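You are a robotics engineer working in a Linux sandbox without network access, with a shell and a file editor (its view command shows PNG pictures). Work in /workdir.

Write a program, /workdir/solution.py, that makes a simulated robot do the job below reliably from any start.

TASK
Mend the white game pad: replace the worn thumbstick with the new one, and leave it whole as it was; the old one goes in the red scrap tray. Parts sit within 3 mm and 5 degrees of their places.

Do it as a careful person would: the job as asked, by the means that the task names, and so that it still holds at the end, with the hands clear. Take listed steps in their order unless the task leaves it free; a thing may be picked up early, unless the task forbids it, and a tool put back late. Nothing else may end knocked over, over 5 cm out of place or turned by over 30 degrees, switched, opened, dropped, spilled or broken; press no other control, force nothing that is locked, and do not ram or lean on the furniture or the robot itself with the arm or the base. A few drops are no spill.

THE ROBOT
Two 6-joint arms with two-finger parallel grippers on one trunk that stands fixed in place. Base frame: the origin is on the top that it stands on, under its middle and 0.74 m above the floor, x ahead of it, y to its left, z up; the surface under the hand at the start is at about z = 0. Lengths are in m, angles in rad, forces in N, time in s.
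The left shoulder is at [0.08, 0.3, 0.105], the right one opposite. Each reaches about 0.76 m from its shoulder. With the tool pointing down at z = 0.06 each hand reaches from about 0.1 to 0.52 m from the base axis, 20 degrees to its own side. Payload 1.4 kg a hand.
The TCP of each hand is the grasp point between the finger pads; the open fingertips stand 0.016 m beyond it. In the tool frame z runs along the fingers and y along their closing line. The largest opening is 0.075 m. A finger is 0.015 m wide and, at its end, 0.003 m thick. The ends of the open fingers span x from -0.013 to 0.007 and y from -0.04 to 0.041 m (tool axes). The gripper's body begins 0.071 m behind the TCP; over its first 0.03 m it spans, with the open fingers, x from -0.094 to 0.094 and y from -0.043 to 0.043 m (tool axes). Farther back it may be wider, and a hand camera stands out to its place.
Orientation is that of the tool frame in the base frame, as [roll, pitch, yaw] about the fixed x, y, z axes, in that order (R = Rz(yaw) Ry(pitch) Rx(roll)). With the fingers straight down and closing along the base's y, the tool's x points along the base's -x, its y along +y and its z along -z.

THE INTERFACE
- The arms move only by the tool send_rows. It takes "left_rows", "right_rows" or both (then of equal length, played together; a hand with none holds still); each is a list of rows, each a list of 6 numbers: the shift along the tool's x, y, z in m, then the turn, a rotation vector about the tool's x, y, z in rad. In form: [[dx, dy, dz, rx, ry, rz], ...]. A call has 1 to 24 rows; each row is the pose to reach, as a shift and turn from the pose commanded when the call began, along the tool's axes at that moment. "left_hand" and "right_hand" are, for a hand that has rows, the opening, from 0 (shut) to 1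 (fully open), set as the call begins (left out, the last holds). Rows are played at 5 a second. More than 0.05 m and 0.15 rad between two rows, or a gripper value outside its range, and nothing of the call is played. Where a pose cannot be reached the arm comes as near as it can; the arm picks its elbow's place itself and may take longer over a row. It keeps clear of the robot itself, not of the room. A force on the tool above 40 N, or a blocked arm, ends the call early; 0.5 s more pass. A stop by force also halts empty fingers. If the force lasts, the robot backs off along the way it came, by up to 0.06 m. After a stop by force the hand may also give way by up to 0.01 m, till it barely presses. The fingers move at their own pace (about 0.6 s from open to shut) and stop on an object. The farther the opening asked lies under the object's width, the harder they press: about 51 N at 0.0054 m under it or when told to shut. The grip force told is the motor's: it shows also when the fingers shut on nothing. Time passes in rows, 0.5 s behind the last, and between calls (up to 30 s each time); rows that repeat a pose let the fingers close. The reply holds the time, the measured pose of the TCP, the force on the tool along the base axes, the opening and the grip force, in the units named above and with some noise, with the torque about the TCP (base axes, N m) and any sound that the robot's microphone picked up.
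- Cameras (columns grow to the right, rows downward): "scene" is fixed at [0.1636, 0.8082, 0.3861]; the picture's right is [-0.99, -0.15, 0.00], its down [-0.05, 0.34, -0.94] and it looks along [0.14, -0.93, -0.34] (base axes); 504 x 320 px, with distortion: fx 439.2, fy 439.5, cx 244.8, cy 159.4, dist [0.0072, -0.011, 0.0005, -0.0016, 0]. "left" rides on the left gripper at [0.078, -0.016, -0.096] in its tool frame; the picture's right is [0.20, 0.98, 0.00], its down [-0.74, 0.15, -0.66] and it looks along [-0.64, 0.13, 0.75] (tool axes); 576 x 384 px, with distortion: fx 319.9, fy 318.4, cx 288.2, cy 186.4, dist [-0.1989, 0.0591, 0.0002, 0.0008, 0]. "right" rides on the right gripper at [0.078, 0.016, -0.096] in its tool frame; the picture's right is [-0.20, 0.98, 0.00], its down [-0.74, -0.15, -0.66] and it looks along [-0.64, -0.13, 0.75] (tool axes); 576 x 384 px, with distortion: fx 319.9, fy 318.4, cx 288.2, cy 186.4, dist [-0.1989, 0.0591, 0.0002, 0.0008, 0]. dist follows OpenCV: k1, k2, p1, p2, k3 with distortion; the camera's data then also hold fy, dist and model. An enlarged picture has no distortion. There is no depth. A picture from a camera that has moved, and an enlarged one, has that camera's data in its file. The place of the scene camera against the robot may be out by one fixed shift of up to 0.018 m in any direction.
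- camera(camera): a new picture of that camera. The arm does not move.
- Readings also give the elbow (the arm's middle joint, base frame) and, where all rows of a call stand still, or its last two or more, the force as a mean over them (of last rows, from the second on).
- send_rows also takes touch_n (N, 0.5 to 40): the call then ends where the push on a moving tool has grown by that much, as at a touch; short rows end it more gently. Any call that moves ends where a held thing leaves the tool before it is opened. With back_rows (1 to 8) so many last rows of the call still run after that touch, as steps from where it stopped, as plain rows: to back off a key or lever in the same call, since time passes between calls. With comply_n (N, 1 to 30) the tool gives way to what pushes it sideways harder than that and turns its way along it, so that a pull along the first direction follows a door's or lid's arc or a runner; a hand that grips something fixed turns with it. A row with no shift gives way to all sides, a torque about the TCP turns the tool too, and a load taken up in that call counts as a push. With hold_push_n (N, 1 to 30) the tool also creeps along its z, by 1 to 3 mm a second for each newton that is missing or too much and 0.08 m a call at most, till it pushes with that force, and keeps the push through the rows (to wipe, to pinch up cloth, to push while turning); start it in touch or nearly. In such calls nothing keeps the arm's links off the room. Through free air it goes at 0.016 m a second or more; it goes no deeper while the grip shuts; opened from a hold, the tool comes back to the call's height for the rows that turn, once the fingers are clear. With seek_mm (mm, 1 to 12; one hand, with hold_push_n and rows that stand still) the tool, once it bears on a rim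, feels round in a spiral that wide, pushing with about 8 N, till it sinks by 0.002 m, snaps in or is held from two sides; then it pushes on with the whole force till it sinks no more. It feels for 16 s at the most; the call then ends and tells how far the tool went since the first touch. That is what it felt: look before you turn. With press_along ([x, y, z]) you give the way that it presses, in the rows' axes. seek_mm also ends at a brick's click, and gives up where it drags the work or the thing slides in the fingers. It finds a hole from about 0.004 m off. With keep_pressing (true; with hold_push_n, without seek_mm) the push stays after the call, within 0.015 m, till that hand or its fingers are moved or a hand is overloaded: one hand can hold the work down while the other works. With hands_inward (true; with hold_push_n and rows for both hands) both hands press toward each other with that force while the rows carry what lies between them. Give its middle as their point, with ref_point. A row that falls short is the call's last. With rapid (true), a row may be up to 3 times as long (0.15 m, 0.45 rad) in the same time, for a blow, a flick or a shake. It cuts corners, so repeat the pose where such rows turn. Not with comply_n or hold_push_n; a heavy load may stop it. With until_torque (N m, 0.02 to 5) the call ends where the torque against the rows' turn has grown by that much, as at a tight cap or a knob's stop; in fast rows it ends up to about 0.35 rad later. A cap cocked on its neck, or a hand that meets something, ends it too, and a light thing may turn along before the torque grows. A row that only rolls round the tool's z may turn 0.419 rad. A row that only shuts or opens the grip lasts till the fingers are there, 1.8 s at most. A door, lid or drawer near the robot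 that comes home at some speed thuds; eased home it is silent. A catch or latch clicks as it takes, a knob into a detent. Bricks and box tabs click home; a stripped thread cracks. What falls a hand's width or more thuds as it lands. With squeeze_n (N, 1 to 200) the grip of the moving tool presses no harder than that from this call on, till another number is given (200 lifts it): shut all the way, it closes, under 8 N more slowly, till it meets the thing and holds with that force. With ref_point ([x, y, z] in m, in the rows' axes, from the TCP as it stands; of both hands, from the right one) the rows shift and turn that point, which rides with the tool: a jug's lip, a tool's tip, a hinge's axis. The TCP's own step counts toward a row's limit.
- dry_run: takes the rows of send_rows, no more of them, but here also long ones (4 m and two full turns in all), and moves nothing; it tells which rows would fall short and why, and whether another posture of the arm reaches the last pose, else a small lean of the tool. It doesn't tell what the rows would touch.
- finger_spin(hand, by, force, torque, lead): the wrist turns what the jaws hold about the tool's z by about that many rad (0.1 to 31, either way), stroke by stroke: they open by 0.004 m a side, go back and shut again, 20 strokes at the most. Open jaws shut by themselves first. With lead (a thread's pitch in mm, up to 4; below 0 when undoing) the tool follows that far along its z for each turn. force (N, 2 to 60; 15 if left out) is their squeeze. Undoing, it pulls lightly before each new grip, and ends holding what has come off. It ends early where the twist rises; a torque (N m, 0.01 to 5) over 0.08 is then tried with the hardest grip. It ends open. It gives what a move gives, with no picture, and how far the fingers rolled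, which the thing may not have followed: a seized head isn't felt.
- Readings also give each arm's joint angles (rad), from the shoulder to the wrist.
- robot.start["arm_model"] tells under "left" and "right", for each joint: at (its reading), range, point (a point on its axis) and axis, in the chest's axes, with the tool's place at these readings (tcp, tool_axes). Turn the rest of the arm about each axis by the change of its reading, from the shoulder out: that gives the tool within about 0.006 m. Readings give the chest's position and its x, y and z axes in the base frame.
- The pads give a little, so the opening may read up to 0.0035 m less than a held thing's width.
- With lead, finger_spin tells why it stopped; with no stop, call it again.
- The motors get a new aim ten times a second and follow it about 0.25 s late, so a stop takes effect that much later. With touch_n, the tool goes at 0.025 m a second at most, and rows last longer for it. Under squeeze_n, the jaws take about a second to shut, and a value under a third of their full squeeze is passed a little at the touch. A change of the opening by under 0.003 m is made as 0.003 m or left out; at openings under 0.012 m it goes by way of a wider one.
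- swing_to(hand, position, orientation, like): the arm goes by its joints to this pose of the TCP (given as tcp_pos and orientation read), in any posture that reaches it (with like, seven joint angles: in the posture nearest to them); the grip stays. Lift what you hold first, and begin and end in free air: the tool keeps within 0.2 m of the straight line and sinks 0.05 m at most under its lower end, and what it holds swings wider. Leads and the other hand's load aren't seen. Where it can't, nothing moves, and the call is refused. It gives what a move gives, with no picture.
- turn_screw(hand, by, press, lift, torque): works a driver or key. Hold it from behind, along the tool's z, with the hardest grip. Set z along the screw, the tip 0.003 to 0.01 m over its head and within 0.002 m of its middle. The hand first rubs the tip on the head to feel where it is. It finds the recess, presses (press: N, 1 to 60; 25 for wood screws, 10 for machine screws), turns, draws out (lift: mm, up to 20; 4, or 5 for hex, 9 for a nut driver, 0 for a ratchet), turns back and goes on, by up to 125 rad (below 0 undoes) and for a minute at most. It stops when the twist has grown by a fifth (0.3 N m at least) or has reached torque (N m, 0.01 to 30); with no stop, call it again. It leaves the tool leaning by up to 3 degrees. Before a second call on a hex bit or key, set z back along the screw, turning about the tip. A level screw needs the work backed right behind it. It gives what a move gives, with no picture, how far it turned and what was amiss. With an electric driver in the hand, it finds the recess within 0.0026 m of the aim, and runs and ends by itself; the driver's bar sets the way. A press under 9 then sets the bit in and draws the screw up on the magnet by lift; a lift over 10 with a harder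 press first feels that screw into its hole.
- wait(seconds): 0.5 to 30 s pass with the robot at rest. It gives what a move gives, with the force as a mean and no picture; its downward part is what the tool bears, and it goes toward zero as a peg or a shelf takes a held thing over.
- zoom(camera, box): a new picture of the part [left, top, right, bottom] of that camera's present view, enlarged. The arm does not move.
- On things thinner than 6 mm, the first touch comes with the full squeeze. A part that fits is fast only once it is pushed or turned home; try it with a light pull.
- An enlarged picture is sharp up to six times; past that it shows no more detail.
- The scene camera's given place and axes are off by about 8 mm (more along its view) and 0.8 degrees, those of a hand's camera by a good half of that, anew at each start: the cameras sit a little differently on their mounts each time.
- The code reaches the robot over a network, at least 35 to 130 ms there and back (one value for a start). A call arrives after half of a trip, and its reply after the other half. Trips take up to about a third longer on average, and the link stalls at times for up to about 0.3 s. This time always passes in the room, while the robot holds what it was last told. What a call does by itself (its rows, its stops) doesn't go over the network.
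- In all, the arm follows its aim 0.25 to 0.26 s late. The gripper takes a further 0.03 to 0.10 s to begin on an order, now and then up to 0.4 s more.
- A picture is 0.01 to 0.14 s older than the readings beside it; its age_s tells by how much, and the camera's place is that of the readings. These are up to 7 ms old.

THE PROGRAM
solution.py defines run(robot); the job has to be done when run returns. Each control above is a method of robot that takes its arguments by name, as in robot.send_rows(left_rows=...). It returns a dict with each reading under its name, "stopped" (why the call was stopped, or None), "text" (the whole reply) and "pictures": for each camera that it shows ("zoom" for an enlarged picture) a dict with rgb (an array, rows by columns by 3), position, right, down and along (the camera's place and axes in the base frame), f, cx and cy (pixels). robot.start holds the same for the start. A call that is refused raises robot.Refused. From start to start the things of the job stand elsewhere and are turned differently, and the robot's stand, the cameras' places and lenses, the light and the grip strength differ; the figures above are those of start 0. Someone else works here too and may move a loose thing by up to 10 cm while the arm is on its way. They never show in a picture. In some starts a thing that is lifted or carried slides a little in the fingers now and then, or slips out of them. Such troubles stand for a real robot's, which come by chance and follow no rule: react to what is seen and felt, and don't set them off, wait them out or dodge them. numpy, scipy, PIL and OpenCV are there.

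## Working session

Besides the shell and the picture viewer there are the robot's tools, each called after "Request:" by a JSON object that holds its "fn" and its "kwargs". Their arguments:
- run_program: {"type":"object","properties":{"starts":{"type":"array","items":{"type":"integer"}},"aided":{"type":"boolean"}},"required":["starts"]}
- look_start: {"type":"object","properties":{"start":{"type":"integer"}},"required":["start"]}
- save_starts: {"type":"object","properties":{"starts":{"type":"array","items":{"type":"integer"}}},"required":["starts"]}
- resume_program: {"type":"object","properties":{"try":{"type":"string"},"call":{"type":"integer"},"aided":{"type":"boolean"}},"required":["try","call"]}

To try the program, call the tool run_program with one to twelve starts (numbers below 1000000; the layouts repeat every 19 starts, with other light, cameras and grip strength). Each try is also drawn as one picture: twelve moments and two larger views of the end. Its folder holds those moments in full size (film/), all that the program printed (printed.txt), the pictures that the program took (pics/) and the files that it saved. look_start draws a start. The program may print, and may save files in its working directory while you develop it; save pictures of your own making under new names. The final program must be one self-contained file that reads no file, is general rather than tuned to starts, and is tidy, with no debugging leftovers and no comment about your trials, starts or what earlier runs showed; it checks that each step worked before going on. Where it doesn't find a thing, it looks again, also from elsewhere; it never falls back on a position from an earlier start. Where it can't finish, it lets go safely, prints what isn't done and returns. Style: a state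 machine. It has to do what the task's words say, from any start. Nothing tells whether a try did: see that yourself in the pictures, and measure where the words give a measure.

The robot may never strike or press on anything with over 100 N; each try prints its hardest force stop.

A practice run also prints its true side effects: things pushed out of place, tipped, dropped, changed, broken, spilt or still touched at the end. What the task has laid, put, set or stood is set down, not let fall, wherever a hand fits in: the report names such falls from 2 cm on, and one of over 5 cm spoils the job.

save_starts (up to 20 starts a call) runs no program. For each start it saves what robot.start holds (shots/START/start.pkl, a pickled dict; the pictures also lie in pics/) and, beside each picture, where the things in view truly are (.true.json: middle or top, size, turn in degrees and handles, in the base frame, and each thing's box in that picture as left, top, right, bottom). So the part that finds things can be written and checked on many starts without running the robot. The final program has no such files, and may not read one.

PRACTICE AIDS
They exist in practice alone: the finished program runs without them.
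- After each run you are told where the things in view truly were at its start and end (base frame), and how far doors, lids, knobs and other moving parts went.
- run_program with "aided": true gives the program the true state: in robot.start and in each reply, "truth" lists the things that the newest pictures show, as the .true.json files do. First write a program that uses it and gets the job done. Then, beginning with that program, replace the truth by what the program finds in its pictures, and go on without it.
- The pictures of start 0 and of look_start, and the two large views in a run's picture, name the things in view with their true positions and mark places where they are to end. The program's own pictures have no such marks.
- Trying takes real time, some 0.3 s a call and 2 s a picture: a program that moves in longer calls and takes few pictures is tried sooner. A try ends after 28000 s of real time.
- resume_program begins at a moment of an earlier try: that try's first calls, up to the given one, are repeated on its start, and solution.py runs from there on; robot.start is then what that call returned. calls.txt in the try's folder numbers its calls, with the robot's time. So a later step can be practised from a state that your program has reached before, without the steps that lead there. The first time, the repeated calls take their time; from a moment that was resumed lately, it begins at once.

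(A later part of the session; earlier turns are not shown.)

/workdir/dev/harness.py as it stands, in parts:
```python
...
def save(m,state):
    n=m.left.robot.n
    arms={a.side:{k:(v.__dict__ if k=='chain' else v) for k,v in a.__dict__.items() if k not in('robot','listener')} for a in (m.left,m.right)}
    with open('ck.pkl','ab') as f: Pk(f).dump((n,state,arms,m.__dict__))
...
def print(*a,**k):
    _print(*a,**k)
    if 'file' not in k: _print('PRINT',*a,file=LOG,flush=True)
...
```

View /workdir/dev/m152.png

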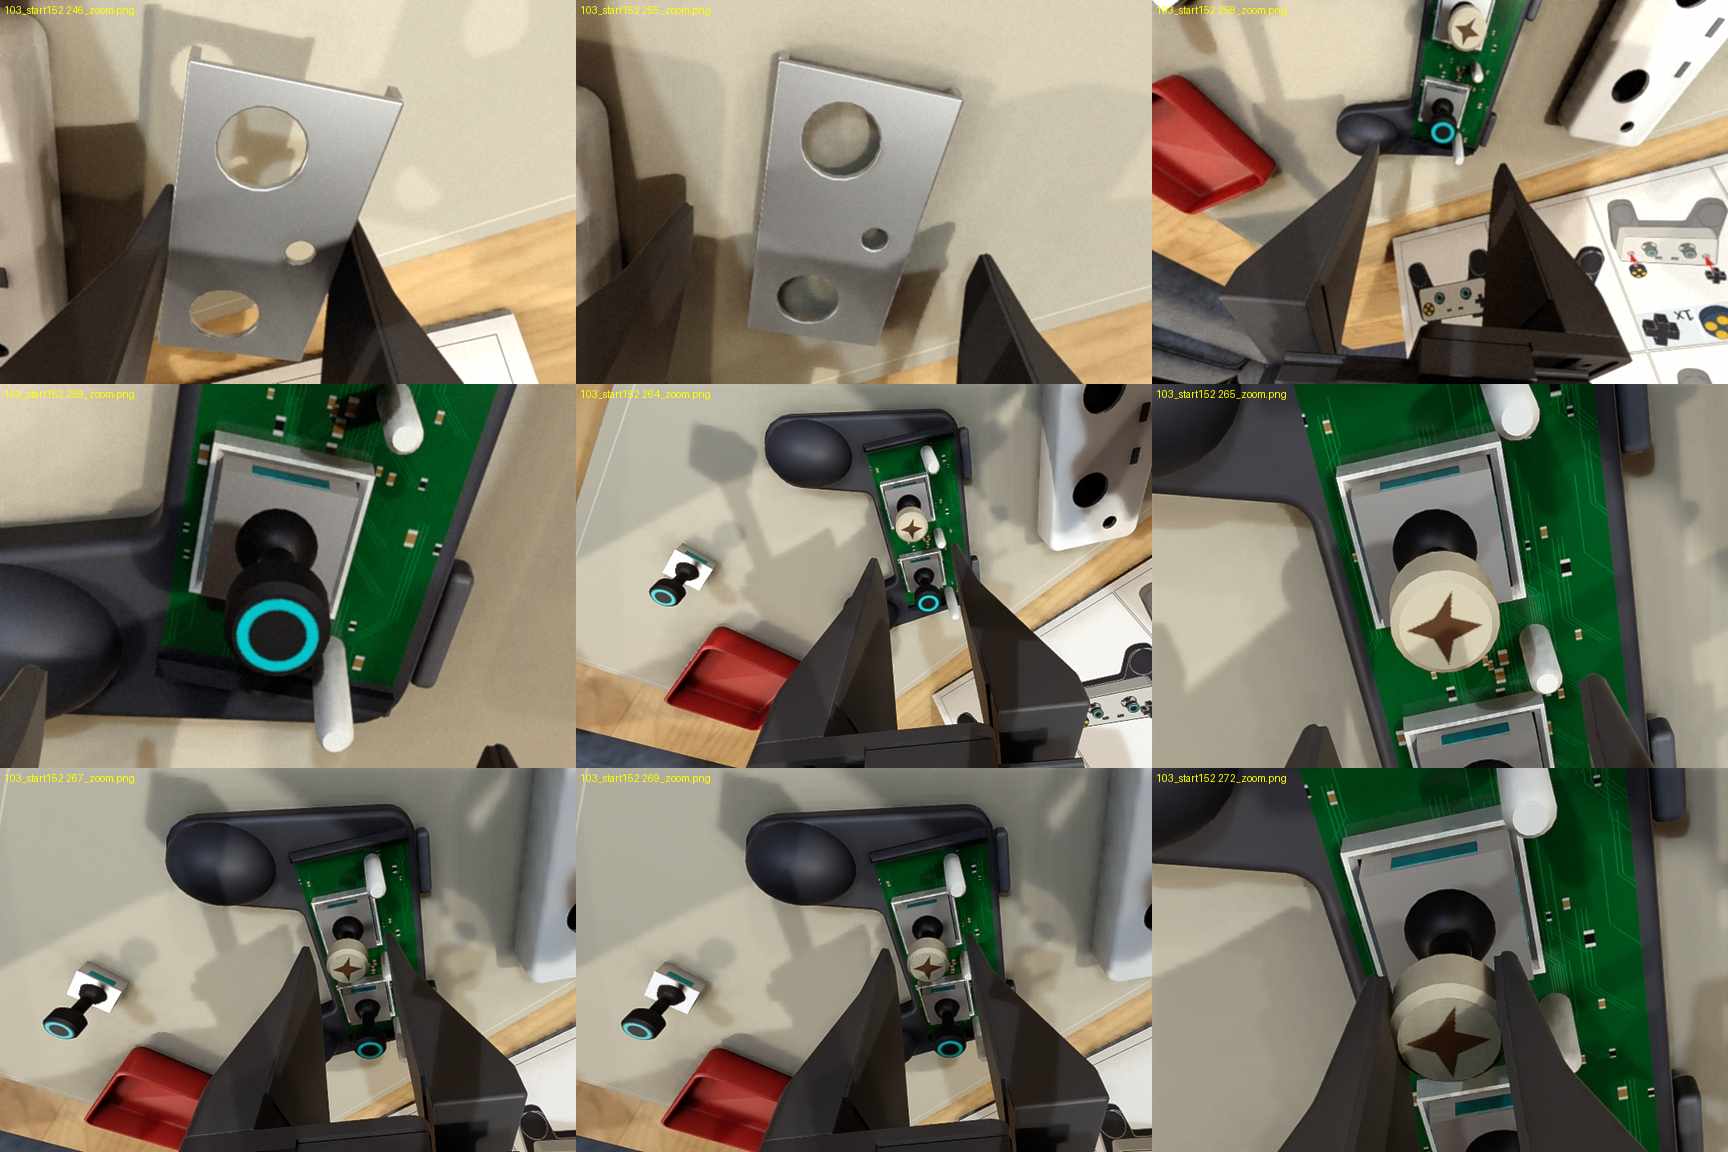

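View /workdir/dev/m159.png

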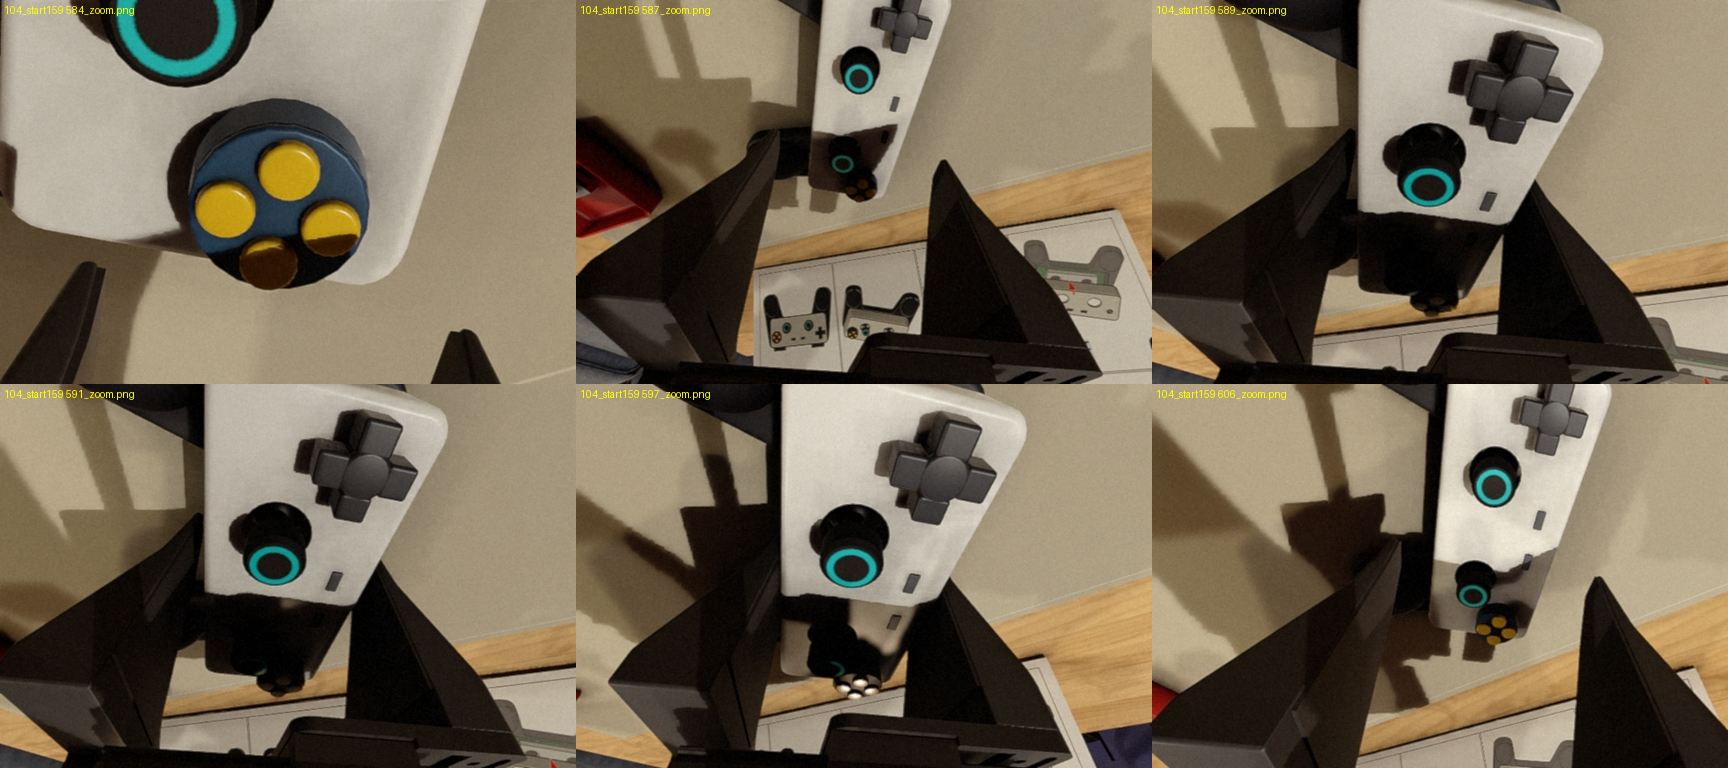

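```bash
cd /workdir; python3 - <<'E'
import glob,os
from PIL import Image, ImageDraw
def sheet(files,out,cols=4,w=432,h=288):
    rows=(len(files)+cols-1)//cols
    S=Image.new('RGB',(w*cols,h*rows))
    for i,f in enumerate(files):
        im=Image.open(f).convert('RGB').resize((w,h))
        ImageDraw.Draw(im).text((4,4),f.split('/')[1]+' '+os.path.basename(f),fill=(255,255,0))
        S.paste(im,((i%cols)*w,(i//cols)*h))
    S.save(out)
a=sorted(glob.glob('runs/103_start152/pics/*.png'))
n=lambda p:int(os.path.basename(p).split('_')[0])
import numpy as np
def red(p):
    x=np.asarray(Image.open(p).convert('RGB')).astype(int)
    return ((x[...,0]>80)&(x[...,0]>2.6*x[...,1])&(x[...,0]>2.6*x[...,2])).mean()
f=[p for p in a if n(p)>=275][:8]
late=[p for p in a if n(p)>n(f[-1]) and red(p)>0.008]
print([n(p) for p in late])
sheet(f+late[:2]+late[2:][-6:],'dev/m152.png')
E
grep -h "Trouble\|again\|not " runs/103_start15*/printed.txt runs/104_start15*/printed.txt | head
```

```text
[303, 304, 307, 310, 314, 317, 322, 326, 340, 341, 345, 348, 351, 355, 359, 362, 367, 371, 374, 379, 385, 400, 408, 419, 420, 425, 428, 431, 434, 438, 441, 446, 482, 483, 486, 490, 493, 498, 504, 515, 527, 528, 534, 537, 540, 546, 552, 560, 563, 565, 567]
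```

View /workdir/dev/m152.png

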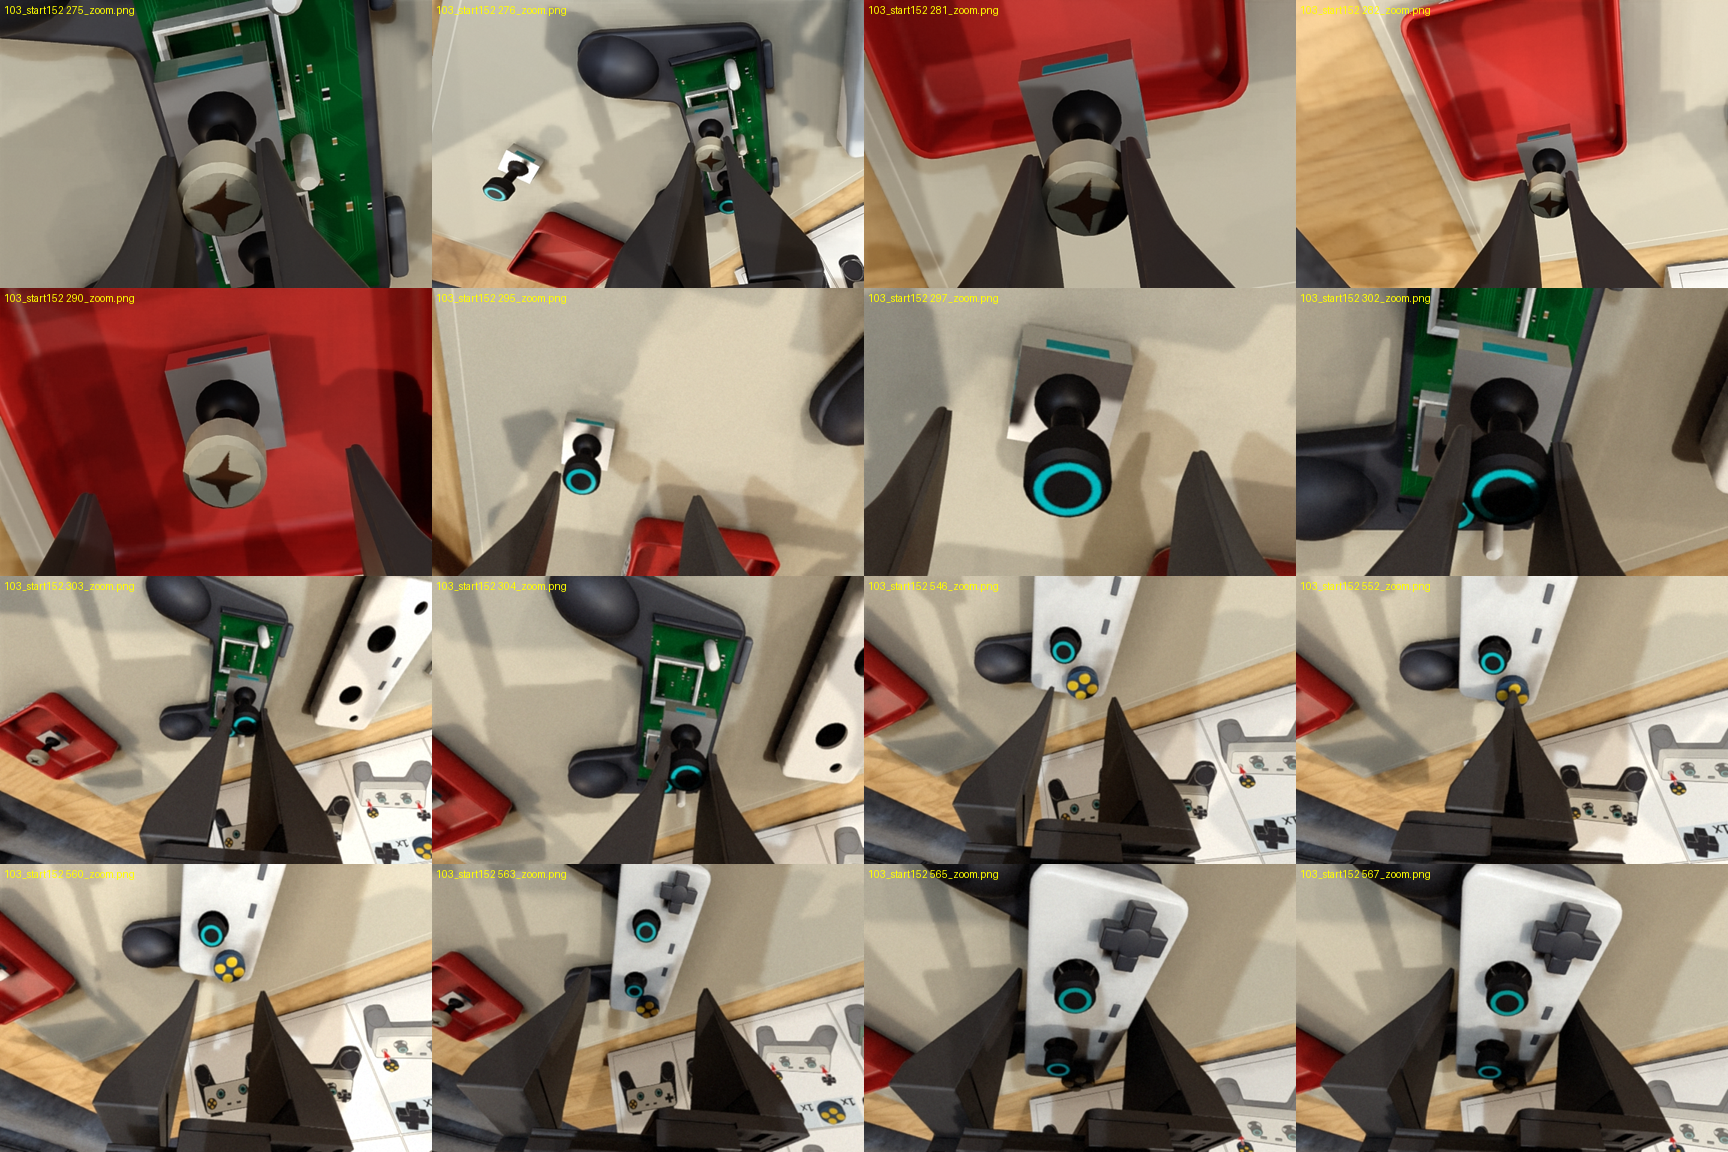

